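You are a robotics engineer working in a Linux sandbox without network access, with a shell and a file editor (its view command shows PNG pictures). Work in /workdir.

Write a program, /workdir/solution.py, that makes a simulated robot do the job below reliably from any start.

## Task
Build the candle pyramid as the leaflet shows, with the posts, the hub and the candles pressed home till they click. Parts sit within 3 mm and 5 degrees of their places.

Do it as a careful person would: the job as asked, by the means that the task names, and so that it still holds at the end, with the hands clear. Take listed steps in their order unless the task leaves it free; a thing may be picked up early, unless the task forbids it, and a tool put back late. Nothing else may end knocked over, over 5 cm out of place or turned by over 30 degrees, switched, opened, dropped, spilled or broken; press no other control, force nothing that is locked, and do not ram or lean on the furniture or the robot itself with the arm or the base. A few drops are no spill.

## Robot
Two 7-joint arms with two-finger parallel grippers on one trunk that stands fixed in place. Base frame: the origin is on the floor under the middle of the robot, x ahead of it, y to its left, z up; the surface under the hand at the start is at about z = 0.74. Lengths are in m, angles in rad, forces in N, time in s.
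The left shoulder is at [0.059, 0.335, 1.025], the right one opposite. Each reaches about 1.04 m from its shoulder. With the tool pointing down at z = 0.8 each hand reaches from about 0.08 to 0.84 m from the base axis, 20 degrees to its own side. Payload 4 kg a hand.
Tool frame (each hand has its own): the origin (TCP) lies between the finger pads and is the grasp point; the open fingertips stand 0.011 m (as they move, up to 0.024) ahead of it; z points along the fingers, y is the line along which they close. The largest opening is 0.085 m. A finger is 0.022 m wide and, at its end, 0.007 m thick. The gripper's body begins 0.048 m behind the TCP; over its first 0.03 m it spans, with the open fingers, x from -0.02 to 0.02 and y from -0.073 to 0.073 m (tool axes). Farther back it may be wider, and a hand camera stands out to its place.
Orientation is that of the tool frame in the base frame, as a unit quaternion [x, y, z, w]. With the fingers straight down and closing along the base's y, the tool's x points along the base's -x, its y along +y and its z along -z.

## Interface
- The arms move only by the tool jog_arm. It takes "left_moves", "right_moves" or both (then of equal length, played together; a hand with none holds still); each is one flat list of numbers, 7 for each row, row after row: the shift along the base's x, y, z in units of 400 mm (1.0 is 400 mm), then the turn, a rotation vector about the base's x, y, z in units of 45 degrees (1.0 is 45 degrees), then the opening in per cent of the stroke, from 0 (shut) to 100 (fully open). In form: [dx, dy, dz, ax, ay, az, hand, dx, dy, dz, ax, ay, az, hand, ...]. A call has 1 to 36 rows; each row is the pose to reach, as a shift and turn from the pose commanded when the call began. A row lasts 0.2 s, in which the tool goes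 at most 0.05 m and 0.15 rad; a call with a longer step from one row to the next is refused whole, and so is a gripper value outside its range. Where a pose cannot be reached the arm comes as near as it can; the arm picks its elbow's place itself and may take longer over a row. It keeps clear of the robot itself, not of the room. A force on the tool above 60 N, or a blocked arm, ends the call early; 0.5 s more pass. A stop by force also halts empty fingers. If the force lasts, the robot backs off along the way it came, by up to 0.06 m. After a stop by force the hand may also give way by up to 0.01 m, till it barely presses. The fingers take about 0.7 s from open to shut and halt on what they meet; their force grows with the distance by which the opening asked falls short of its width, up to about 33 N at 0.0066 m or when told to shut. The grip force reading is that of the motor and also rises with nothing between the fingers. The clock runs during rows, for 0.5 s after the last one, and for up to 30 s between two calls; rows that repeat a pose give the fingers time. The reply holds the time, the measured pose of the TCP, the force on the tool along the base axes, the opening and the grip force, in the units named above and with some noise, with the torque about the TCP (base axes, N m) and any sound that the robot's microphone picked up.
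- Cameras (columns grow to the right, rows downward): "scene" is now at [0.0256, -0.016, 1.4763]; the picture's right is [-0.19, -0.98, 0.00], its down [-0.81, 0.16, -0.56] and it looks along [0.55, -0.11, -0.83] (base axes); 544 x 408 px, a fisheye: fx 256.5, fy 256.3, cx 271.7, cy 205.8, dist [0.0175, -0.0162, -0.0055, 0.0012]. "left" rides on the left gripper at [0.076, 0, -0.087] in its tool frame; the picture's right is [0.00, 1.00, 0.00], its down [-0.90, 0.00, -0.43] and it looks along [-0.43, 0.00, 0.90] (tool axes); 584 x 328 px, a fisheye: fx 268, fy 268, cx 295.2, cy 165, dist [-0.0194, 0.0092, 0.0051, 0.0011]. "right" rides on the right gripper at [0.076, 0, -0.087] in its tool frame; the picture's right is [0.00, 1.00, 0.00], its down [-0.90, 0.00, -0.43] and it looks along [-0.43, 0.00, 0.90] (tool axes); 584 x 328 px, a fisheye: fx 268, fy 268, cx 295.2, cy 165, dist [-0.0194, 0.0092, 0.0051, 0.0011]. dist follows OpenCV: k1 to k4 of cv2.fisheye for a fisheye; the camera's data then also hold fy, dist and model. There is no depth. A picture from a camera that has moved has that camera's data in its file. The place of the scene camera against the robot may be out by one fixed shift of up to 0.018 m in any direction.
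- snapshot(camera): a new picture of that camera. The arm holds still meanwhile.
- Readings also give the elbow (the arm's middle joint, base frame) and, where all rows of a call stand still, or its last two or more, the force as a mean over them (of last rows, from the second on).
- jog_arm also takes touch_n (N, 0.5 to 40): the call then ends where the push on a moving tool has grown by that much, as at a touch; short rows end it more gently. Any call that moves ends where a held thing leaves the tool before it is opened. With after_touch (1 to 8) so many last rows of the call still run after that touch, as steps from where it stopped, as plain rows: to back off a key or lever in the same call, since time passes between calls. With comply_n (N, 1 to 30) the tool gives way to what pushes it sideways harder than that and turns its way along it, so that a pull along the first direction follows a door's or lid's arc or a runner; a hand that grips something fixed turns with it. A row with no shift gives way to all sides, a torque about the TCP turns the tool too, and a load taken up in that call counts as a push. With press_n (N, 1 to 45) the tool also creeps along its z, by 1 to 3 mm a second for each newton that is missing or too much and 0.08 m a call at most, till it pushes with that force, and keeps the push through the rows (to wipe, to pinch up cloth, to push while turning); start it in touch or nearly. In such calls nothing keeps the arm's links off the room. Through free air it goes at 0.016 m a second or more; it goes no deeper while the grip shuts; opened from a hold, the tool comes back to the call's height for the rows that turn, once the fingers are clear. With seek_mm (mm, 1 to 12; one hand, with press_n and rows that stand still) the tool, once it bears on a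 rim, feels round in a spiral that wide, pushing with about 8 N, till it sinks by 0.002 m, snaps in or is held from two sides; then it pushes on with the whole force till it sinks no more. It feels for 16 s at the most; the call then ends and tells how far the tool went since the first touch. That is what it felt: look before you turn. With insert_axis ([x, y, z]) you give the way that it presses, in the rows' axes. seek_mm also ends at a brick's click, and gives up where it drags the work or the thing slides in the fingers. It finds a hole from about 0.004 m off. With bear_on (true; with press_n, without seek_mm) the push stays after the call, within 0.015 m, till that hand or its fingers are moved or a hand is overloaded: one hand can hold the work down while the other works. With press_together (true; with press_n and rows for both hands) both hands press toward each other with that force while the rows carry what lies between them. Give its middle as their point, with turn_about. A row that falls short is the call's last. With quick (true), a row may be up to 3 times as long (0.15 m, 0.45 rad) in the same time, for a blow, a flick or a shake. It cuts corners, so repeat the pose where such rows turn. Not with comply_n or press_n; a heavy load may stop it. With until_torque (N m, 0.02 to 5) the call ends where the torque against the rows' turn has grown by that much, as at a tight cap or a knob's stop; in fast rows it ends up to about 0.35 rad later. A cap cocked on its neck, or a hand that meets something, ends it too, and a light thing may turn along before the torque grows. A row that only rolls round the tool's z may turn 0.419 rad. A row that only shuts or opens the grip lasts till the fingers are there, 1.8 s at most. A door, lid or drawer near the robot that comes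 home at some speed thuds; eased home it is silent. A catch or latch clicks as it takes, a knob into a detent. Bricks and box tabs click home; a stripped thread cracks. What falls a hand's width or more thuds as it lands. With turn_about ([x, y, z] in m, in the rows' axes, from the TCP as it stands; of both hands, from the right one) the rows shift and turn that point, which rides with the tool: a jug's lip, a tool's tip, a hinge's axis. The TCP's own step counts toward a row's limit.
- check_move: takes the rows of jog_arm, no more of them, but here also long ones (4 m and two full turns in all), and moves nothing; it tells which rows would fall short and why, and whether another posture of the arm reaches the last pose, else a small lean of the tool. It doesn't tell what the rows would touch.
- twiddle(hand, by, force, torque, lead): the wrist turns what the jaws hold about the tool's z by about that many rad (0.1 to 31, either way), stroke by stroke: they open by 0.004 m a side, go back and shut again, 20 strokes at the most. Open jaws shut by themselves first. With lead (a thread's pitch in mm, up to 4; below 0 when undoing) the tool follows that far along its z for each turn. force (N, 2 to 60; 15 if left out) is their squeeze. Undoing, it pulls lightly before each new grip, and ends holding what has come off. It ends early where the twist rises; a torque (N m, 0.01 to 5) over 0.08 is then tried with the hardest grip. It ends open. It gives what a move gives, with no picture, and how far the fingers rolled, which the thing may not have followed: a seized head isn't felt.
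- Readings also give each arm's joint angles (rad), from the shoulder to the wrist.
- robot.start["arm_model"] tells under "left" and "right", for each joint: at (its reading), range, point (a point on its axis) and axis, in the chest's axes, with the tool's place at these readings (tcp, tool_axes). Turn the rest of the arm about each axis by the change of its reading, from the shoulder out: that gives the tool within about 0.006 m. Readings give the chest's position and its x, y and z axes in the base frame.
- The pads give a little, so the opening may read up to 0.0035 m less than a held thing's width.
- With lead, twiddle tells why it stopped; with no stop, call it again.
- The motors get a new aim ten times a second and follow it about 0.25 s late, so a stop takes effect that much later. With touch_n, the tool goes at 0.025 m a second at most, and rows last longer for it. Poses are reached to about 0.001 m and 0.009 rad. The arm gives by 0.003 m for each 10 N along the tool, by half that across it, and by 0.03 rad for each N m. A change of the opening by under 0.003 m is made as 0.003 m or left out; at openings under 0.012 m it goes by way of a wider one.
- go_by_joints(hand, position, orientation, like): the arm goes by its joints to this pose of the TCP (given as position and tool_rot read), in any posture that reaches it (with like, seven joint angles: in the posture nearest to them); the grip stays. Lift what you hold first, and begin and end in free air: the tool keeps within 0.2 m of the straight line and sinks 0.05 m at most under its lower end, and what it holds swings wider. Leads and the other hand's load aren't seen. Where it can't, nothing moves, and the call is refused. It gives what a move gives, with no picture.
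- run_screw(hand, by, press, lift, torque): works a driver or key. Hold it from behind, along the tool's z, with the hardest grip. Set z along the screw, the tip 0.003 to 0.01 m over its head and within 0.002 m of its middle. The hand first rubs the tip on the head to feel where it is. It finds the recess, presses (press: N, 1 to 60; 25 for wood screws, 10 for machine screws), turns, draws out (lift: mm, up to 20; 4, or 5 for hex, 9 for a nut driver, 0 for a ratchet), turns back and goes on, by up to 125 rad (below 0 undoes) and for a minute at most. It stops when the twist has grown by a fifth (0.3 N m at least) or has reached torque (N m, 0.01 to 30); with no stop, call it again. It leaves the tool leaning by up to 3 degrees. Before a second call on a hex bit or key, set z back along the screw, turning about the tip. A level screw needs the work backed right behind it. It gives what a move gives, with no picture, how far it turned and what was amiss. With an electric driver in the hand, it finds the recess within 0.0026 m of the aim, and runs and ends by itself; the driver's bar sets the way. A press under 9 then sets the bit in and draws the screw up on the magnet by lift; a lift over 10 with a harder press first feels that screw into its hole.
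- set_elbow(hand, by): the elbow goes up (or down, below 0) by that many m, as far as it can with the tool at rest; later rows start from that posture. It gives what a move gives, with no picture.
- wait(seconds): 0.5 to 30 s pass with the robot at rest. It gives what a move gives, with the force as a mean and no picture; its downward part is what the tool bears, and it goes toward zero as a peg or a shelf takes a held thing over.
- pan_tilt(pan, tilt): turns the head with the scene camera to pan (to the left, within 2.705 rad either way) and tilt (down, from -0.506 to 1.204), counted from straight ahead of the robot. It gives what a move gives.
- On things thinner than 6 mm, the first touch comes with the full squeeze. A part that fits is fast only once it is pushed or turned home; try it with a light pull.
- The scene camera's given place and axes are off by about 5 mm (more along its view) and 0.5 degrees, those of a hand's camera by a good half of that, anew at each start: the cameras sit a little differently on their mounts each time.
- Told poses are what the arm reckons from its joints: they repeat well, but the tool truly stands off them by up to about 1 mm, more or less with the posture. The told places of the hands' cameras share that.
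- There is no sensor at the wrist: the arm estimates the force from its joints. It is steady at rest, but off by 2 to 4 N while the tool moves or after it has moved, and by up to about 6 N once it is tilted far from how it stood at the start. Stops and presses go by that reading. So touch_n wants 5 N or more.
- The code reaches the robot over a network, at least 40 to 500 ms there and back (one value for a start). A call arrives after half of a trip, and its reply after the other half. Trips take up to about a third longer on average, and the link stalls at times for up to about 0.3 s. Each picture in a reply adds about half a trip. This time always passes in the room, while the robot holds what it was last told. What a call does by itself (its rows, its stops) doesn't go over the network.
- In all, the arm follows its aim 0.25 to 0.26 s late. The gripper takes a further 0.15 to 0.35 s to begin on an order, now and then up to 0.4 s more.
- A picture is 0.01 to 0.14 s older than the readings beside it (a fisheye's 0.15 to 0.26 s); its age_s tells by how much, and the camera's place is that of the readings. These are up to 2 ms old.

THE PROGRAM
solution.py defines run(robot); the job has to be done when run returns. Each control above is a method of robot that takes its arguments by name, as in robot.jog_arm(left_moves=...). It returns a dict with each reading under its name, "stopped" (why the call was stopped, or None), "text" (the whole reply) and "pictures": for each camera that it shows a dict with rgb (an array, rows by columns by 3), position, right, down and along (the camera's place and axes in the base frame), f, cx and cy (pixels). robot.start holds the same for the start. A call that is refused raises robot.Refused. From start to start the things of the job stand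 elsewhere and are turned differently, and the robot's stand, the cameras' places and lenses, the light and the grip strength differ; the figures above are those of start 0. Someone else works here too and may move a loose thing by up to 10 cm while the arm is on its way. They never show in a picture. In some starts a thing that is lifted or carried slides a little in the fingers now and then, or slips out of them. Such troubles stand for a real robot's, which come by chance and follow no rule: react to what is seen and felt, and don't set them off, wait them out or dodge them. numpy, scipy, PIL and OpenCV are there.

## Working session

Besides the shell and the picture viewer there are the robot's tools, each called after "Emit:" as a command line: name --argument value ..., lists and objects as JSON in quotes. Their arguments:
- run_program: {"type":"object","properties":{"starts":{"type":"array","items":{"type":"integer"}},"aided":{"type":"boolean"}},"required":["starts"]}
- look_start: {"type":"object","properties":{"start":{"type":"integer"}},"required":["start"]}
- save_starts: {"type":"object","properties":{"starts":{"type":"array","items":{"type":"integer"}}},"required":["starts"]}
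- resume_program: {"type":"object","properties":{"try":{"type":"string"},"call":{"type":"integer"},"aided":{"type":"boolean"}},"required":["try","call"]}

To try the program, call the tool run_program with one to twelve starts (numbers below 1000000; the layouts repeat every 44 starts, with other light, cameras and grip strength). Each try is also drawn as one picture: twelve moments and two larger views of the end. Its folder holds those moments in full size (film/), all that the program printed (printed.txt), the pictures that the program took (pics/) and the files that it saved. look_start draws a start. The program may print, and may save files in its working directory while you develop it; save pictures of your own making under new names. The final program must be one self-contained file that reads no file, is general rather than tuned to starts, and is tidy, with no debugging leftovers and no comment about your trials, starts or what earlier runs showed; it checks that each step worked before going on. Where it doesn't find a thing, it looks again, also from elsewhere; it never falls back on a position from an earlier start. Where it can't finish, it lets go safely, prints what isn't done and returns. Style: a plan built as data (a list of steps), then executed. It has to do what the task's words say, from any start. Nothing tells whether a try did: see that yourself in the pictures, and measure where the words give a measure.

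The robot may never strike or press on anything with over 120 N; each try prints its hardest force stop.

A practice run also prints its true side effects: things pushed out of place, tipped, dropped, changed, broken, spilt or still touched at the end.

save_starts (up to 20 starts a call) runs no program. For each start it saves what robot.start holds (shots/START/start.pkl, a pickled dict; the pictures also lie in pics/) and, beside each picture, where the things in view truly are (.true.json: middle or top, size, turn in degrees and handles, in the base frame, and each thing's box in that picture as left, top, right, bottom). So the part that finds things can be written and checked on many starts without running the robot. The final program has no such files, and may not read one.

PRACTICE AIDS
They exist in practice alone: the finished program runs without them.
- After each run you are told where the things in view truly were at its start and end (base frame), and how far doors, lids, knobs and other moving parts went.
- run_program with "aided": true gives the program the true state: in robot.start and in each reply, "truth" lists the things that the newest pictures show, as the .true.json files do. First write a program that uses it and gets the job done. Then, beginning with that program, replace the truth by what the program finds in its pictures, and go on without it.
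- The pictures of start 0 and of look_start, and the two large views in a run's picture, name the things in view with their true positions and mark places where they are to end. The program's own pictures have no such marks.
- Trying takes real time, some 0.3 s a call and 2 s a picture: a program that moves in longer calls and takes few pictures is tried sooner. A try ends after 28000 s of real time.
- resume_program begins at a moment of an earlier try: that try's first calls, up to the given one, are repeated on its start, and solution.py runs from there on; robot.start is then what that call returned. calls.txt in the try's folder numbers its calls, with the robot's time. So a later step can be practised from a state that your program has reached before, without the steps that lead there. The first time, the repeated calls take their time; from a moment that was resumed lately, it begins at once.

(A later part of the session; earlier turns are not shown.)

```bash
cd /workdir; md5sum solution.py dev/final_031.py; ls dev dev/src; wc -l solution.py; cat dev/src/60_room*
```

```text
44dda1d1c9e5d3eb98148e6e2cf697fe  solution.py
44dda1d1c9e5d3eb98148e6e2cf697fe  dev/final_031.py
dev:
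build.py
calR.npy
cam0.py
colours.tmpl
data0.py
det.py
disc.py
e1.py
e2.py
e3.py
e4.py
ed.py
ends.py
final_031.py
fromlog.py
g1.py
gmm.py
joint.py
label.py
lib.py
logs.py
m0.pkl
mks.py
mkscene.py
mksurv.py
mock.py
mounts13.pkl
p1.py
p2.py
rect.py
scenes
seats.py
show.py
sim.py
sim2.py
src
src_015
src_016
src_018
src_021
src_024
src_025
src_026
src_027
src_028
src_029
src_030
src_031
stats.py
sum.sh
surveys
t1.py
t10.py
t11.py
t12.py
t13.py
t14.py
t15.py
t16.py
t17.py
t18.py
t19.py
t2.py
t20.py
t21.py
t22.py
t23.py
t24.py
t25.py
t26.py
t27.py
t28.py
t29.py
t3.py
t30.py
t31.py
t32.py
t33.py
t34.py
t35.py
t36.py
t37.py
t38.py
t39.py
t4.py
t40.py
t41.py
t42.py
t43.py
t5.py
t50.py
t51.py
t52.py
t53.py
t54.py
t55.py
t56.py
t57.py
t58.py
t6.py
t60.py
t61.py
t62.py
t63.py
t64.py
t65.py
t66.py
t67.py
t68.py
t69.py
t7.py
t70.py
t71.py
t72.py
t73.py
t74.py
t8.py
t9.py
why.py
x0.py
x_drop.py
x_vane.py

dev/src:
10_frames.py
15_dev.py
20_shapes.py
25_parts.py
26_kinds.py
27_gripper.py
29_colours.py
30_view.py
40_fit.py
50_hand.py
60_room.py
65_find.py
70_scene.py
75_grips.py
80_work.py
90_plan.py
2389 solution.py
# ---------------------------------------------------------------- keeping clear

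WIDE_BERTH = 22 * MM    # the room that a travelling hand leaves to things, where it can


@lru_cache(maxsize=None)
def hand_hull(opening_mm):
    """The planes of the hand's blocks, ten to a block and the two pads first, and its corners."""
    fingers, wrist = finger_shape(opening_mm), wrist_shape()
    blocks = fingers.blocks[0:4:2] + fingers.blocks[1:4:2] + fingers.blocks[4:] + wrist.blocks
    planes = np.vstack([np.resize(planes, (10, 4)) for planes in blocks]) * (1, 1, 1, -1)
    return planes.astype(np.float32), np.vstack([fingers.corners, wrist.corners])


class Room:
    """The things that a hand has to keep clear of."""

    def __init__(self, bodies, floor):
        points = np.vstack([body.points() for body in bodies])
        self.columns = np.ascontiguousarray(level(points, 1).T, np.float32)
        self.tree = cKDTree(points)
        self.floor = floor

    def clearance(self, pose, opening):
        """The room left at the finger pads, at the rest of the hand, and above the table."""
        planes, corners = hand_hull(round(opening / MM))
        x, y, z, _ = local = inverse(pose).astype(np.float32) @ self.columns
        near = local[:, (np.abs(x - 0.01) < 0.115) & (np.abs(y) < 0.1) & (z < 0.05) & (z > -0.39)]
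        gaps = (planes @ near).reshape(len(planes) // 10, 10, -1).max(1).min(1, initial=0.05)
        return gaps[:2].min(), gaps[2:].min(), (corners @ pose[2, :3]).min() + pose[2, 3] - self.floor

    def crowding(self, pose, opening):
        """A cost for how tightly the hand stands at its work."""
        pads, rest, table = self.clearance(pose, opening)
        if pads < 1 * MM or rest < 4 * MM or table < 0.5 * MM:
            return np.inf
        return 2 * max(1 - pads / (6 * MM), 0) ** 2 + 3 * max(1 - rest / (25 * MM), 0) ** 2

    def worst(self, poses, opening):
        cost = 0
        for pose in poses:
            cost = max(cost, self.crowding(pose, opening)) if np.isfinite(cost) else cost
        return cost

    def leeway(self, hand, pose):
        """The least room left around a hand and its load."""
        least = min(self.clearance(pose, hand.grip if hand.load is None else hand.opening))
        if hand.load is None:
            return least
        points = carry(pose @ hand.load.local, hand.load.shape.skin[::2])
        nearest = self.tree.query(points, distance_upper_bound=0.05)[0].min() - 2 * MM
        return min(least, nearest, points[:, 2].min() - self.floor)

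    def route(self, hand, goal, margin=WIDE_BERTH):
        """Poses that take a hand to a goal, over and around what stands in the way; None if there are none."""
        start = hand.pose
        ends = [(end, self.leeway(hand, end) - 2 * MM) for end in (start, goal)]

        def is_clear(poses):
            for pose in poses[2::3] + poses[1::3] + poses[::3]:
                allowed = [room + 0.1 * norm(pose[:2, 3] - end[:2, 3]) + 0.005 * gap(pose, end)[1]
                           for end, room in ends]
                if self.leeway(hand, pose) < min(margin, *allowed):
                    return False
            return True

        def exits(end):
            inward, tilt = unit((hand.shoulder - end[:3, 3]) * (1, 1, 0)), np.cross(-UP, end[:3, 2])
            across = np.cross(UP, inward)
            shifts = [0 * UP, -unit(end[:3, 2] * (1, 1, 0)) * 0.06, inward * 0.07, inward * 0.17]
            tilts = [0 * UP, -0.7 * tilt]
            if margin < WIDE_BERTH:
                shifts += [inward * -0.05]
            if margin < WIDE_BERTH or hand.posture(end)[0] > FULL_REACH - 0.06:
                shifts += [across * 0.08, across * -0.08]
                tilts += [across * 0.2, across * 0.45]
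            poses = [frame(end[:3, 3] + shift + UP * rise, tilt) @ placed(end, 0 * UP)
                     for rise, shift, tilt in product((0, 0.04, 0.09, 0.15, 0.22, 0.3), shifts, tilts)]
            return [pose for pose in poses if hand.reaches(pose) or gap(pose, end)[0] + gap(pose, end)[1] < MM]

        ups, overs = exits(start), exits(goal)
        can_leave = lru_cache(None)(lambda i: is_clear(line(start, ups[i], 0.012)))
        can_enter = lru_cache(None)(lambda j: is_clear(line(overs[j], goal, 0.012)))
        lengths = [(norm(np.diff([p[:3, 3] for p in (start, up, over, goal)], axis=0)) @ (1, 1.3, 1), i, j)
                   for i, up in enumerate(ups) for j, over in enumerate(overs)]
        for _, i, j in sorted(lengths):
            if can_leave(i) and can_enter(j):
                up, over = ups[i], overs[j]
                for winding in (0, 1, -1):
                    way = [*line(start, up, 0.03), up, *line(up, over, winding=winding), over, *line(over, goal, 0.03)]
                    if hand.can_follow(way):
                        if is_clear(line(up, over, 0.02, 0.1, winding)):
                            return way
                        break
        return None
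```

```bash
cd /workdir/dev; cat src/75_grips*; cat build.py; cat ed.py
```

```text
# ---------------------------------------------------------------- ways to hold the parts

# The tool stands at pose in the part's frame, and ends at end in the frame of the place that the part goes to.
Grip = namedtuple("Grip", "pose width cost end")
Hold = namedtuple("Hold", "grips spins")
# Grips that lay a part on the mat, how it then lies, and the grips with which it is taken from there.
Detour = namedtuple("Detour", "grips lying then")
ROUND = np.arange(24) * 15 * DEG
EITHER_WAY = (0, 12, -12, 24, -24, 36, -36)
STAND_OFF = 55 * MM     # the hand comes straight at a part from this far
LIFT = 32 * MM          # and lifts it straight by this much
RELEASE = 8 * MM        # the fingers let go by this much


def grips(pinch, width, depths, pitches, yaws=(0,), roll=0, cost=0):
    """Ways to grip a part; the fingertips reach so deep past the point that they pinch."""
    poses = [(frame(np.multiply(pinch, MM)) @ spin(-roll * DEG, 0) @ tool_down(yaw * DEG, pitch * DEG)
              @ frame(UP * (depth * MM - TIP_CLOSED)), cost + 0.25 * (depths[0] - depth) + (pitch / 35) ** 2)
             for depth, pitch, yaw in product(depths, pitches, yaws)]
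    return [Grip(pose, width * MM, cost, pose) for pose, cost in poses]


def shallow(pinch, width, depth, pitches):
    """Grips just over a level face; the lowest corners of the fingertips reach so deep under the pinch."""
    return [grips(pinch, width, [(depth - 11 * abs(np.sin(pitch * DEG))) / np.cos(pitch * DEG)], [pitch])[0]
            for pitch in pitches]


def by_knob(pitch):
    """A grip on the ball of the hub; slanting fingers take it with their lower corners, to reach past its middle."""
    aside = np.interp(pitch, (0, 12, 24, 36), (0, 1.8, 5.4, 6.1))
    grip = grips((0, 0, 27), 17.6, [5.5 if pitch else 7], [pitch])[0]
    pose = grip.pose @ frame((-aside * MM, 0, 0))
    return grip._replace(pose=pose, end=pose)


def by_root(x, z, width, depths, pitches, roll=0, cost=0):
    """Grips on the root of a vane; fingers that lean over its blade stand farther from that."""
    return [grip for pitch, (yaw, sign) in product(pitches, ((0, -1), (180, 1)))
            for grip in grips((x - max(sign * pitch, 0) / 8, 0, z), width, depths, [pitch], [yaw], roll, cost)]


def righting(z, width, depths):
    """Slanting grips, which take a round part from its side and let it stand."""
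    return grips((0, 0, z), width, depths, (45, -45, 52, -52, 60, -60, 68), cost=4)


HOLDS = {
    "spindle": Hold(grips((0, 0, 172), 7.6, [20], (0, 15, 30, 45)) + righting(105, 13, [12, 6]), ROUND),
    "snowman": Hold(grips((0, 0, 38), 18, [9], (0, 15, 30, 42)) + righting(20, 23, [5, 3]), ROUND),
    "tree": Hold(grips((0, 0, 21.2), 20.8, [7, 4], (0, 15, 30, 42)) + righting(23, 20.8, [4, 2.5]), ROUND),
    "post": Hold(grips((0, 0, 141), 20, [15], (0, 15, 30, 42)) + righting(140, 20, [4, 2.5, 1]), ROUND),
    "beam": Hold(shallow((0, 0, 6), 26, 4.3, EITHER_WAY + (46, -46, -54, -62)), (0, np.pi)),
    "candle": Hold(grips((0, 0, 58), 13.8, [14, 8, 3], (0, 4, -4, -8, 15, 30, 42))
                   + righting(52, 13.8, [2, 0, -1.5, -3]), ROUND),
    "hub": Hold([by_knob(pitch) for pitch in (0, 12, 24, 36)], ROUND),
    "vane": Hold(by_root(11, 6.5, 11.8, [4, 2, 0], EITHER_WAY), (0,)),
}
# Where a round part that lies on its side is gripped to carry it as it lies: heights and widths.
WAISTS = {"spindle": [(70, 13), (105, 13)], "post": [(85, 16.8), (55, 18.6), (112, 15.3)],
          "candle": [(37, 13.8), (16, 13.8), (54, 13.8)], "snowman": [(17.7, 23)], "tree": [(23, 20.8), (6, 24)]}


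def laying(name, some, pitch=0, roll=0):
    """The grips, ending with the part in that attitude on the mat, or as near to it as the fingers allow."""
    shape, attitude, laid = KINDS[name].shape, spin(pitch * DEG, 1) @ spin(roll * DEG, 0), []
    lowest = carry(attitude, shape.skin)[:, 2].min()
    for grip in some:
        fingers = carry(attitude @ grip.pose, finger_shape(round((grip.width + RELEASE) / MM)).corners)
        drop = max(lowest - fingers[:, 2].min() + 0.7 * MM, 0)
        end = shifted(attitude @ grip.pose, -np.append(carry(attitude, shape.middle)[:2], lowest - drop))
        laid.append(grip._replace(cost=grip.cost + 0.6 * drop / MM, end=end))
    return laid


def vane_detours():
    """A vane is laid flat, or from its back onto its side, or else only carried elsewhere."""
    flat, nearly_flat, on_side, on_back = (11, -29.5), (9.5, -34), (-5.6, -77), (0, 167)
    pitches = (0, 8, -8, 16, -16, 30, -30, 45, -45)

    def pinch(x, width, depths, roll, cost):
        return grips((x, 0, 5.9), width, depths, pitches, (0, 180), roll, cost)

    by_faces = by_root(12, 5.9, 11.8, [4, 2, 0, -2], pitches) + pinch(-1, 11.8, [4, 2, 0, -2], 0, 1)
    by_edges = by_root(12, 5.9, 16.7, [4, 2], pitches, -45, 4) + pinch(-1, 16.7, [4, 2], -45, 5)
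    by_peg = grips((0, 0, -10), 6.8, [3], (37, -37, 44, -44), (90, -90), 180)
    by_blade = pinch(45, 2, [0, -4], -120, 7) + pinch(70, 2, [0, -4, -8], -120, 7)
    from_below = by_root(12, 5.9, 11.8, [4, 2, 0], pitches, 180, 7) + pinch(16.5, 11.8, [2, 0], 90, 8)
    flatten = (laying("vane", by_faces + by_edges, *flat) + laying("vane", by_peg, -7, -88)
               + laying("vane", pinch(16.5, 11.8, [2, 0], -90, 2), *nearly_flat))
    tip_over = laying("vane", by_blade, *on_side)
    poses = [way.pose for way in KINDS["vane"].rests]
    return [Detour(flatten, poses[0], HOLDS["vane"].grips), Detour(tip_over, poses[1], flatten),
            Detour(laying("vane", from_below, *on_back), poses[2], flatten + tip_over)]


@lru_cache(maxsize=None)
def detours(name):
    """The ways to lay down a part that cannot go straight to its seat."""
    if name == "vane":
        return vane_detours()
    ways, upright, usual = [], np.eye(4), HOLDS[name].grips
    if name not in ("spindle", "post"):
        ways.append(Detour(laying(name, usual), upright, usual))
    if name in WAISTS:
        some = [grip for (z, width), (sign, yaw) in product(WAISTS[name], ((1, 0), (-1, 180)))
                for grip in grips((0, 0, z), width, [8, 5, 2], sign * np.array([90, 75, 105, 60, 120]), [yaw])]
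        ways.append(Detour(laying(name, some, ON_SIDE[name][1]), rest(FLAT, *ON_SIDE[name]).pose, usual))
    if name == "beam":
        some = [grip for x in (0, 35, -35) for grip in grips((x, 0, 6), 12, [2], EITHER_WAY, (0, 180), 90, abs(x) / 20)]
        ways.append(Detour(laying(name, some, roll=35), upright, usual))
    if name == "hub":
        some = grips((0, 0, 9), 75.2, [2], [-110, -125], [180]) + grips((0, 0, 9), 75.2, [2], [110, 125])
        ways.append(Detour(laying(name, some, 55), upright, usual))
    return ways


# ---------------------------------------------------------------- choosing a move

# The hand takes the part with the tool at grasp (in the part's frame) and brings it from origin to goal.
Move = namedtuple("Move", "cost hand part grasp width opening origin goal grip", defaults=[None])


def backed(pose, distance=STAND_OFF):
    return pose @ frame(-UP * distance)


def pick_cost(room, pose, width):
    """The cost of the room at a grasp, and the opening to come in with."""
    if not np.isfinite(room.crowding(pose, width + 5 * MM)):
        return np.inf, None
    margins = ((0, 22 * MM), (0.4, 14 * MM), (1.2, 8 * MM), (2.5, 5 * MM))
    return cheapest([(cost, min(width + margin, FULL_OPENING)) for cost, margin in margins],
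                    lambda opening: room.worst([backed(pose, back) for back in (0, 0.012, 0.03, 0.05)], opening))


def best_grasp(room, hand, pose, grip, spins):
    """The cost of taking a part at a pose with a grip, and the tool's pose for it."""
    poses = [pose @ spin(angle) @ grip.pose for angle in spins]
    return cheapest([(hand.effort(pose, backed(pose), shifted(pose, UP * LIFT)), pose) for pose in poses],
                    lambda pose: pick_cost(room, pose, grip.width)[0])


def best_setting(room, hand, poses, width, hover):
    """The cost of the easiest of some tool poses to come down to, and that pose."""
    return cheapest([(hand.effort(pose, shifted(pose, UP * hover)), pose) for pose in poses],
                    lambda pose: room.worst([shifted(pose, UP * hover * k / 3) for k in range(4)], width + RELEASE))


def best_move(scene, parts, hold, goals, hover):
    """The easiest way to bring one of the parts down on one of the goals; None if there is none."""
    whole = Room(scene.bodies, TABLE_Z)
    rooms = {part: Room(scene.without(part), TABLE_Z) for part in parts}
    goal_room = rooms[parts[0]] if len(parts) == 1 else whole

    @lru_cache(maxsize=None)
    def setting(hand, i):
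        return best_setting(goal_room, hand, [goal @ hold.grips[i].end for goal in goals], hold.grips[i].width, hover)

    @lru_cache(maxsize=None)
    def taking(hand, i, part):
        return best_grasp(rooms[part], hand, part.pose, hold.grips[i], hold.spins)

    def surcharge(option):
        cost = taking(*option)[0]
        return cost + setting(*option[:2])[0] if np.isfinite(cost) else cost

    options = [(grip.cost + scene.letdowns[hand, id(grip)] + scene.letdowns[hand, part], (hand, i, part))
               for hand, part in product(scene.hands, parts) for i, grip in enumerate(hold.grips)]
    for cost, (hand, i, part) in islice(ranked(options, surcharge), 8):
        start, end, width = taking(hand, i, part)[1], setting(hand, i)[1], hold.grips[i].width
        grasp, opening = inverse(part.pose) @ start, pick_cost(rooms[part], start, width)[1]
        laden = hand.imagined(shifted(start, UP * LIFT), width, Body(part.name, part.shape, inverse(grasp)))
        if (whole.route(hand.imagined(hand.home, opening), backed(start))
                and rooms[part].route(laden, shifted(end, UP * hover))):
            return Move(cost, hand, part, grasp, width, opening, part.pose, end @ inverse(grasp), hold.grips[i])
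    return None


def taking_cost(scene, vane):
    """How hard it is to lift a vane in any way and to put it back."""
    some = [grip._replace(end=grip.pose) for way in detours("vane") for grip in way.grips]
    move = best_move(scene, [vane], Hold(some, (0,)), [vane.pose], LIFT)
    return move.cost if move else np.inf


def foreseen(scene):
    """The scene with the room that the pyramid is going to take up."""
    future = copy.copy(scene)
    future.bodies = scene.bodies + [Body("pyramid", pyramid_shape(), scene.base.pose)]
    return future


def free_places(scene, parts, lying):
    """A few places on the mat with room for a part, the handiest first, each with the headings that fit."""
    shape, others = parts[0].shape, scene.without(*parts) if len(parts) == 1 else scene.bodies
    cells = MAT_AREA[0] + CELL * np.indices((np.ptp(MAT_AREA, axis=0) / CELL).astype(int)).transpose(1, 2, 0)
    free = np.zeros(cells.shape[:2], np.uint8)
    cv2.fillConvexPoly(free, ((scene.table - MAT_AREA[0]) / CELL).astype(np.int32)[:, ::-1], 1)
    free = cv2.erode(free, np.ones((11, 11)))
    free[norm(cells - scene.base.middle[:2]) < (SWEEP + 0.03 if parts[0].name == "vane" else 0.1)] = 0
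    for body in others:
        taken = ((body.points()[:, :2] - MAT_AREA[0]) / CELL).astype(np.int32)
        cv2.fillConvexPoly(free, cv2.convexHull(taken[:, ::-1].copy()), 0)
    space = cv2.distanceTransform(free, cv2.DIST_L2, 3) * CELL
    places = np.array(list(product(np.arange(0.3, 0.8, 0.02), np.arange(-0.54, 0.55, 0.02))))
    prints = np.array([carry(spin(yaw) @ lying, shape.skin[::5])[:, :2] for yaw in ROUND[::2]])
    under = ((places[:, None, None] + prints - MAT_AREA[0]) / CELL).astype(int)
    room = space[under[..., 0], under[..., 1]].min(2)
    costs = np.where(room.max(1) > 0.012, norm(places - (0.42, 0)) - 8 * np.minimum(room, 0.04).mean(1), np.inf)
    for _ in range(8):
        if np.isfinite(costs.min()):
            best = costs.argmin()
            costs[norm(places - places[best]) < 0.07] = np.inf
            yield [frame((*places[best], TABLE_Z)) @ spin(yaw) for yaw in ROUND[::2][room[best] > 0.012]]


def best_detour(scene, parts, wanted=None):
    """The easiest way to lay one of the parts down on a free place, if possible so that both hands get at it.

    wanted holds the hands and grips with which it has to be taken from there, where not all will do.
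    """
    later = foreseen(scene) if parts[0].name == "vane" else scene
    hold, room = HOLDS[parts[0].name], Room(later.without(*parts), TABLE_Z)

    def takers(pose, then):
        pairs = wanted or list(product(scene.hands, then))
        return sum(any(best_grasp(room, hand, pose, grip, hold.spins)[0] < 4 for user, grip in pairs if user is hand)
                   for hand in scene.hands)

    for some, lying, then in detours(parts[0].name):
        if any(np.isfinite(best_grasp(Room(scene.without(part), TABLE_Z), hand, part.pose, grip, hold.spins)[0])
               for part, hand, grip in product(parts, scene.hands, some)):
            lying = shifted(lying, -carry(lying, parts[0].shape.middle) * (1, 1, 0))
            places = list(free_places(scene, parts, lying))
            count = lru_cache(None)(lambda i, j: takers(places[i][j] @ lying, then))
            for least, (i, goals) in product((2, 1), enumerate(places)):
                goals = [goal for j, goal in enumerate(goals) if count(i, j) >= least]
                if move := goals and best_move(scene, parts, Hold(some, hold.spins), goals, LIFT):
                    return move
    return None


def ridges(part):
    """Points on top of a lying part on which a fingertip can bear."""
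    if part.name in WAISTS and lean(part.pose) > 45 * DEG:
        return [carry(part.pose, UP * z * MM) + UP * width / 2 * MM for z, width in WAISTS[part.name]]
    if part.name == "vane":
        blade_level = abs((part.pose @ spin(BLADE_ROLL, 0))[2, 2]) > 0.95
        spots = [(42, 2), (60, 2)] if blade_level else [(18, 7)]
        return [carry(part.pose, np.array([x, 0, 5.9]) * MM) + UP * rise * MM for x, rise in spots]
    points = part.points()
    top = points[points[:, 2] > points[:, 2].max() - 4 * MM]
    return [top[norm(top - top.mean(0)).argmin()]]


def best_drag(scene, part):
    """The hand, the tool's pose and the stroke that draw a part farthest into the open; None if there are none.

    A round part rolls half as far as the fingertips go, so these begin as far behind its ridge as they can.
    """
    room, points, options = Room(scene.without(part), TABLE_Z), part.points(), []
    handle = points[norm(points - part.pose[:3, 3]) < 0.025] if part.name == "vane" else points
    shares = (0.25, 0.5) if part.name in WAISTS else (0.33, 0.67, 1)

    def openness(stroke):
        brink = np.mean([max(0.015 - inset(scene.table, point + stroke), 0) for point in points[::20]])
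        return np.mean([room.tree.query(handle + stroke * share)[0].clip(0, 0.025) for share in shares]) - 2 * brink

    for yaw, behind in product(ROUND, np.array([19, 13, 9, 6, 4.5]) * MM):
        way = np.append(polar(1.0, yaw), 0)
        stroke = 2 * way * (behind - 1.5 * MM)
        gain = openness(stroke) - openness(NO_OFFSET)
        for ridge, roll, flip in product(ridges(part), (4, -4, 20, -20, 35, -35), (0, np.pi)):
            pose = placed(spin(yaw) @ spin(roll * DEG, 0) @ tool_down(flip), ridge + way * (11 * MM - behind))
            touch = pose @ frame((0, 7 * MM * np.sign(pose[2, 1]), -TIP_CLOSED))
            cost = sum(3 * (norm(touch[:3, 3] - place) < 5 * MM) for place in scene.dragged) - 1.5 * gain / MM
            options += [(cost + hand.effort(touch, shifted(touch, stroke + UP * LIFT)), (hand, touch, stroke))
                        for hand in scene.hands if gain > 0]
    return cheapest(options, lambda option: room.worst([option[1], shifted(*option[1:])], 0))[1]


def swung(rotor, angle):
    """The motion of a rotor's turn."""
    return rotor.pose @ spin(angle) @ inverse(rotor.pose)


def best_turn(scene, rotor, angle):
    """The easiest way to turn the spindle, the hub by itself or a vane, or the base by the beam; else None."""
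    handles = [body for body in scene.named("vane") + scene.named("beam") if body.carrier is rotor]
    rooms = {handle: Room(scene.without(handle), TABLE_Z) for handle in handles + [rotor] * (rotor.name in ROTORS)}
    still = Room([body for body in scene.without(rotor) if not body.rides_on(rotor)], TABLE_Z)
    swings = [swung(rotor, part) for part in np.linspace(0, angle, 7)]
    options = []
    for hand, handle in product(scene.hands, rooms):
        for grip, twist in product(*HOLDS[handle.name]):
            start = handle.pose @ spin(twist) @ grip.pose
            if hand.strain(start) < 1:
                arc = [swing @ start for swing in swings]
                if np.ptp([hand.posture(pose)[3] for pose in arc]) < np.pi:
                    cost = grip.cost + hand.effort(*arc, backed(arc[0]), backed(arc[-1]))
                    options.append((cost, (hand, handle, start, grip.width)))

    def crowding(option):
        _, handle, start, width = option
        return max(pick_cost(rooms[handle], start, width)[0], still.worst([swing @ start for swing in swings], width))

    cost, best = cheapest(options, crowding)
    if best is None:
        return None
    hand, handle, start, width = best
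    return Move(cost, hand, handle, inverse(handle.pose) @ start, width, pick_cost(rooms[handle], start, width)[1],
                handle.pose, swings[-1] @ handle.pose)


import glob,sys,re
fs=sorted(glob.glob('/workdir/dev/src/*.py'))
s=''.join(open(f).read() for f in fs)
if len(sys.argv)>1 and sys.argv[1]=='final':
    s=''.join(l for l in s.splitlines(True) if not l.rstrip().endswith('#DEV'))
elif len(sys.argv)>1: s+=''.join(open(f).read() for f in sys.argv[1:])
s=s.rstrip('\n')+'\n'
compile(s,'solution.py','exec'); open('/workdir/solution.py','w').write(s); print(s.count('\n'),'lines')
def sub(p,a,b,n=1):
    p='/workdir/dev/src/'+p; s=open(p).read(); assert s.count(a)>=1,(p,a); open(p,'w').write(s.replace(a,b) if n==0 else s.replace(a,b,n))
def cut(p,a,b,new):
    p='/workdir/dev/src/'+p; s=open(p).read(); i=s.index(a); j=s.index(b,i) if b else len(s); open(p,'w').write(s[:i]+new+s[j:])
```

```bash
cd /workdir/dev; cat src/70_scene.py
```

```text
# ---------------------------------------------------------------- the workplace

OVER_ALL = 1.07     # at this height the hands pass over everything
# Where the left hand stands for pictures of the whole mat: x, y, yaw, pitch.  The right hand mirrors it.
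SURVEY = [(0.40, 0.40, 35, 10), (0.58, 0.22, 30, 20), (0.56, 0.05, 90, 5), (0.56, 0.33, 90, 0),
          (0.60, 0.30, 180, -5), (0.42, 0.20, 180, 0), (0.56, 0.44, 270, 0), (0.56, 0.12, 270, 0)]
NEAR_LOOK, WIDE_LOOK = (0.2, 0.04), (0.3, 0.16)     # the camera's distance and the radius searched
MOUNT_PLAY = np.array([3 * MM] * 3 + [0.3 * DEG] * 3)


class NoView(Trouble):
    """A hand finds no place from which to look at something."""


def aimed_at(point, yaw, pitch, distance):
    """The tool pose whose camera looks at a point."""
    tool = tool_down(yaw, pitch)
    camera = tool @ CAMERA_IN_TOOL
    return placed(tool, point - camera[:3, 2] * distance - camera[:3, 3])


class Scene:
    """The two hands, and all that is known about the things on the mat."""

    def __init__(self, robot):
        self.hands = [Hand(robot, "left"), Hand(robot, "right")]
        self.bodies = []
        self.table = None
        self.floor = OVER_ALL - 0.05
        self.surveys = 0
        self.base_turn = 0.0        # how far the hands have turned the base
        self.letdowns = Counter()   # how often a hand had a mishap with a grip, and with a part
        self.dragged = []           # where the fingertips have begun to drag things
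        DEV["scene"] = self  #DEV

    def named(self, name):
        return [body for body in self.bodies if body.name == name]

    @property
    def base(self):
        return self.named("base")[0]

    def without(self, *some):
        return [body for body in self.bodies if body not in some]

    def other(self, hand):
        return self.hands[hand is self.hands[0]]

    def nearer(self, body):
        return min(self.hands, key=lambda hand: norm(body.middle - hand.shoulder))

    def room(self, hand):
        other = self.other(hand)
        return Room(self.without(hand.load) + (other.limbs() if other.load else other.limbs()[1:2]), self.floor)

    def travel(self, hand, pose):
        if hand.stuck or hand.flipped:
            self.unwind(hand)
        room = self.room(hand)
        for margin in (WIDE_BERTH, 14 * MM, 6 * MM):
            if way := room.route(hand, pose, margin):
                if margin < WIDE_BERTH: note("NARROW", margin * 1000)  #DEV
                return hand.follow(way)
        hand.stuck = True
        raise Trouble(f"there is no free way for the {hand.side} hand")

    def park(self, hand):
        if gap(hand.pose, hand.home)[0] > 0.04:
            self.travel(hand, hand.home)

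    def unwind(self, hand):
        """Brings an arm back to its usual posture, by way of a place high over the table."""
        room, inward = self.room(hand), unit((hand.shoulder - hand.pose[:3, 3]) * (1, 1, 0))
        for level_out, distance in product((0, 0.5), (0, 0.08, 0.2)):
            tilt = frame(rotvec=level_out * np.cross(UP, hand.pose[:3, 2]))
            high = placed(tilt @ hand.pose, (*(hand.pose[:3, 3] + inward * distance)[:2], OVER_ALL + 0.03))
            if hand.pose[2, 3] < OVER_ALL and (way := room.route(hand, high) or room.route(hand, high, 6 * MM)):
                with suppress(Trouble):
                    hand.follow(way)
        hand.stuck = False
        if hand.pose[2, 3] > OVER_ALL - 0.07:
            hand.straighten()

    def use(self, hand):
        """Clears the air over the table for one hand, unless the other holds something there."""
        if self.other(hand).load is None:
            self.park(self.other(hand))
        if hand.load is None:
            if hand.stuck or hand.flipped or hand.joints[1] < 0 or abs(hand.joints[0]) > 2.2:
                self.unwind(hand)
            hand.raise_elbow()

    def pictures(self, hand, body, count, distance=0.2, point=None, earlier=(), along=NO_OFFSET):
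        """Views of a body from near by, unlike the earlier views, and if possible along a given line."""
        self.use(hand)
        point, other = body.middle if point is None else point, self.other(hand)
        limbs = other.limbs() if other.load else []
        room, others = self.room(hand), self.without(body, hand.load) + limbs
        targets = carry(body.pose, samples(body.shape)[0][::3])
        poses = [(10 * extra + abs(pitch - 10) / 40, aimed_at(point, yaw * DEG, pitch * DEG, distance + extra))
                 for yaw, pitch, extra in product(range(0, 360, 20), range(-35, 41, 15), (0, 0.04, 0.1))]
        poses = [(cost + hand.strain(pose), pose) for cost, pose in poses
                 if hand.strain(pose) < 0.9 and hand.sign * (wrist_of(pose) - wrist_of(other.pose))[1] > 0.17]
        views = list(earlier)

        def toil(pose):
            gaze = (pose @ CAMERA_IN_TOOL)[:3, 2]
            alike = max([gaze @ view.pose[:3, 2] for view in views], default=0)
            trip = gap(hand.pose, pose)[0] + 0.2 * abs(hand.posture(pose)[3] - hand.roll)
            return 10 * max(alike - 0.7, 0) + trip - 4 * abs(gaze @ along)

        def hindrance(pose):
            if room.leeway(hand, pose) < 0.025:
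                return np.inf
            return 3 * (1 - in_sight(targets, carry(pose, CAMERA_IN_TOOL[:3, 3]), others).mean())

        for _ in range(count):
            best = islice(ranked([(cost + toil(pose), pose) for cost, pose in poses], hindrance), 6)
            way = next(filter(None, (room.route(hand, pose) for _, pose in best)), None)
            if way is None:
                self.park(hand)
                raise NoView(f"the {hand.side} hand cannot get a view of the {body.name}")
            hand.follow(way)
            views.append(hand.look())
            views[-1].carried += limbs
        return views

    def survey(self):
        """Pictures of the whole mat from high above, from other places each time."""
        views = []
        shift, swing = polar(0.06 * min(self.surveys, 1), 2.4 * self.surveys), (0, 35, -35)[self.surveys % 3]
        self.surveys += 1
        for hand in self.hands:
            self.use(hand)
            hand.grip = FULL_OPENING
            for x, y, yaw, pitch in SURVEY:
                usual = placed(tool_down(hand.sign * yaw * DEG, pitch * DEG), (x, hand.sign * y, OVER_ALL))
                varied = placed(spin(swing * DEG) @ usual, usual[:3, 3] + (*shift, 0))
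                if way := self.room(hand).route(hand, varied if hand.strain(varied) < 0.9 else usual):
                    hand.follow(way)
                    views.append(hand.look())
        return views

    def calibrate(self, base, views, reaches):
        """Finds how each camera sits on its hand, from views of the base."""
        for hand in self.hands:
            mine = [view for view in views if view.hand is hand]
            base.pose = placed(spin(heading(base.pose)), (*base.pose[:2, 3], TABLE_Z))
            fit({base: freedom(frame(base.pose[:3, 3]), 5, 0.01, 0.01, 5)}, mine, self.bodies, reaches, MOUNT_PLAY)
            note("mount", hand.side, diff(np.eye(4), hand.mount_error), show(base.pose), base.support)  #DEV

    def discover(self):
        """Finds the base, calibrates the cameras on it, and finds the things on the mat."""
        for hand in self.hands:
            hand.straighten()
        views = []
        for _ in range(3):
            views += self.survey()
            plan = Floorplan(views)
            self.table = plan.table()
            rough = plan.matches(plan.guesses("base", KINDS["base"].rests, self.table), 4)
            if rough:
                self.calibrate(rough[0], views, (10, 6, 3, 2))
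                self.locate(views, after_mishap=False)
                if all(len(self.named(name)) == kind.count for name, kind in KINDS.items()):
                    break
        if not self.named("base"):
            raise Trouble("the base is not to be seen")
        self.floor = TABLE_Z
        for hand in self.hands[::-1]:
            views += self.pictures(hand, self.base, 4, 0.21)
        self.calibrate(self.base, views, (4, 2, 2))

    def locate(self, views, after_mishap):
        """Finds all that is not built into the pyramid; what is missed is sought again when the rest is known."""
        built = [body for body in self.bodies if after_mishap and (body.carrier or body.name == "base")]
        plan = Floorplan(views, built)
        for name, kind in list(KINDS.items()) * 2:
            count = kind.count - sum(body.name == name for body in plan.known)
            hints = [body for body in self.named(name) if body not in built]
            known = len(plan.known)  #DEV
            plan.identify(name, kind.rests + (kind.falls if after_mishap else []), count, self.table, hints)
            found = plan.known[known:]  #DEV
            if count and (after_mishap or len(found) < count or min(b.merit for b in found) < 0.85): note("locate", name, count, [(round(float(b.merit), 2), round(lean(b.pose) / DEG)) for b in found])  #DEV
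        self.bodies = plan.known

    def search(self):
        """Looks over the whole mat again."""
        self.locate(self.survey(), after_mishap=True)

    def seek(self, body, hand, distance, radius):
        """Looks for a body within a radius of where it was.  Tells whether it is there."""
        kind, centre = KINDS[body.name], body.middle[:2]
        views = self.pictures(hand, body, 3, distance)
        others = [other for other in self.without(body) if not other.rides_on(body)]
        plan = Floorplan(views, others, centre + np.array([[-1], [1]]) * (radius + 2 * kind.shape.radius + 0.02))
        hints = [body] + near_misses(body)
        found = plan.identify(body.name, kind.rests + kind.falls, 1, centre + circle(radius + 0.02), hints)
        note("examine", body.name, *[(diff(body.pose, b.pose), round(lean(b.pose) / DEG), round(float(b.support), 2), round(float(b.contrast), 2)) for b in found])  #DEV
        if not found or (found[0].merit < 0.82 and norm(found[0].middle - body.middle) > 6 * MM):
            return False
        body.pose, body.slack = found[0].pose, found[0].slack
        dev_state("examine " + body.name); dev_truth(body)  #DEV
        return True

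    def examine(self, part, hand):
        """Measures a loose part from near by.  If it has gone, looks around there and then over the whole mat."""
        before, was_lost = part.middle, part.lost
        try:
            near = self.seek(part, hand, *NEAR_LOOK)
            there = near or self.seek(part, hand, *WIDE_LOOK)
        except NoView:
            near = there = False
        if not there:
            self.bodies.remove(part)
            self.search()
            raise Trouble(f"the {part.name} was not to be seen where it had been")
        moved, part.lost = norm(part.middle - before), False
        part.witnesses = [hand] + part.witnesses * (not was_lost) if near and moved < 12 * MM else []
        if not near and not was_lost and moved > 0.02:
            self.search()
```

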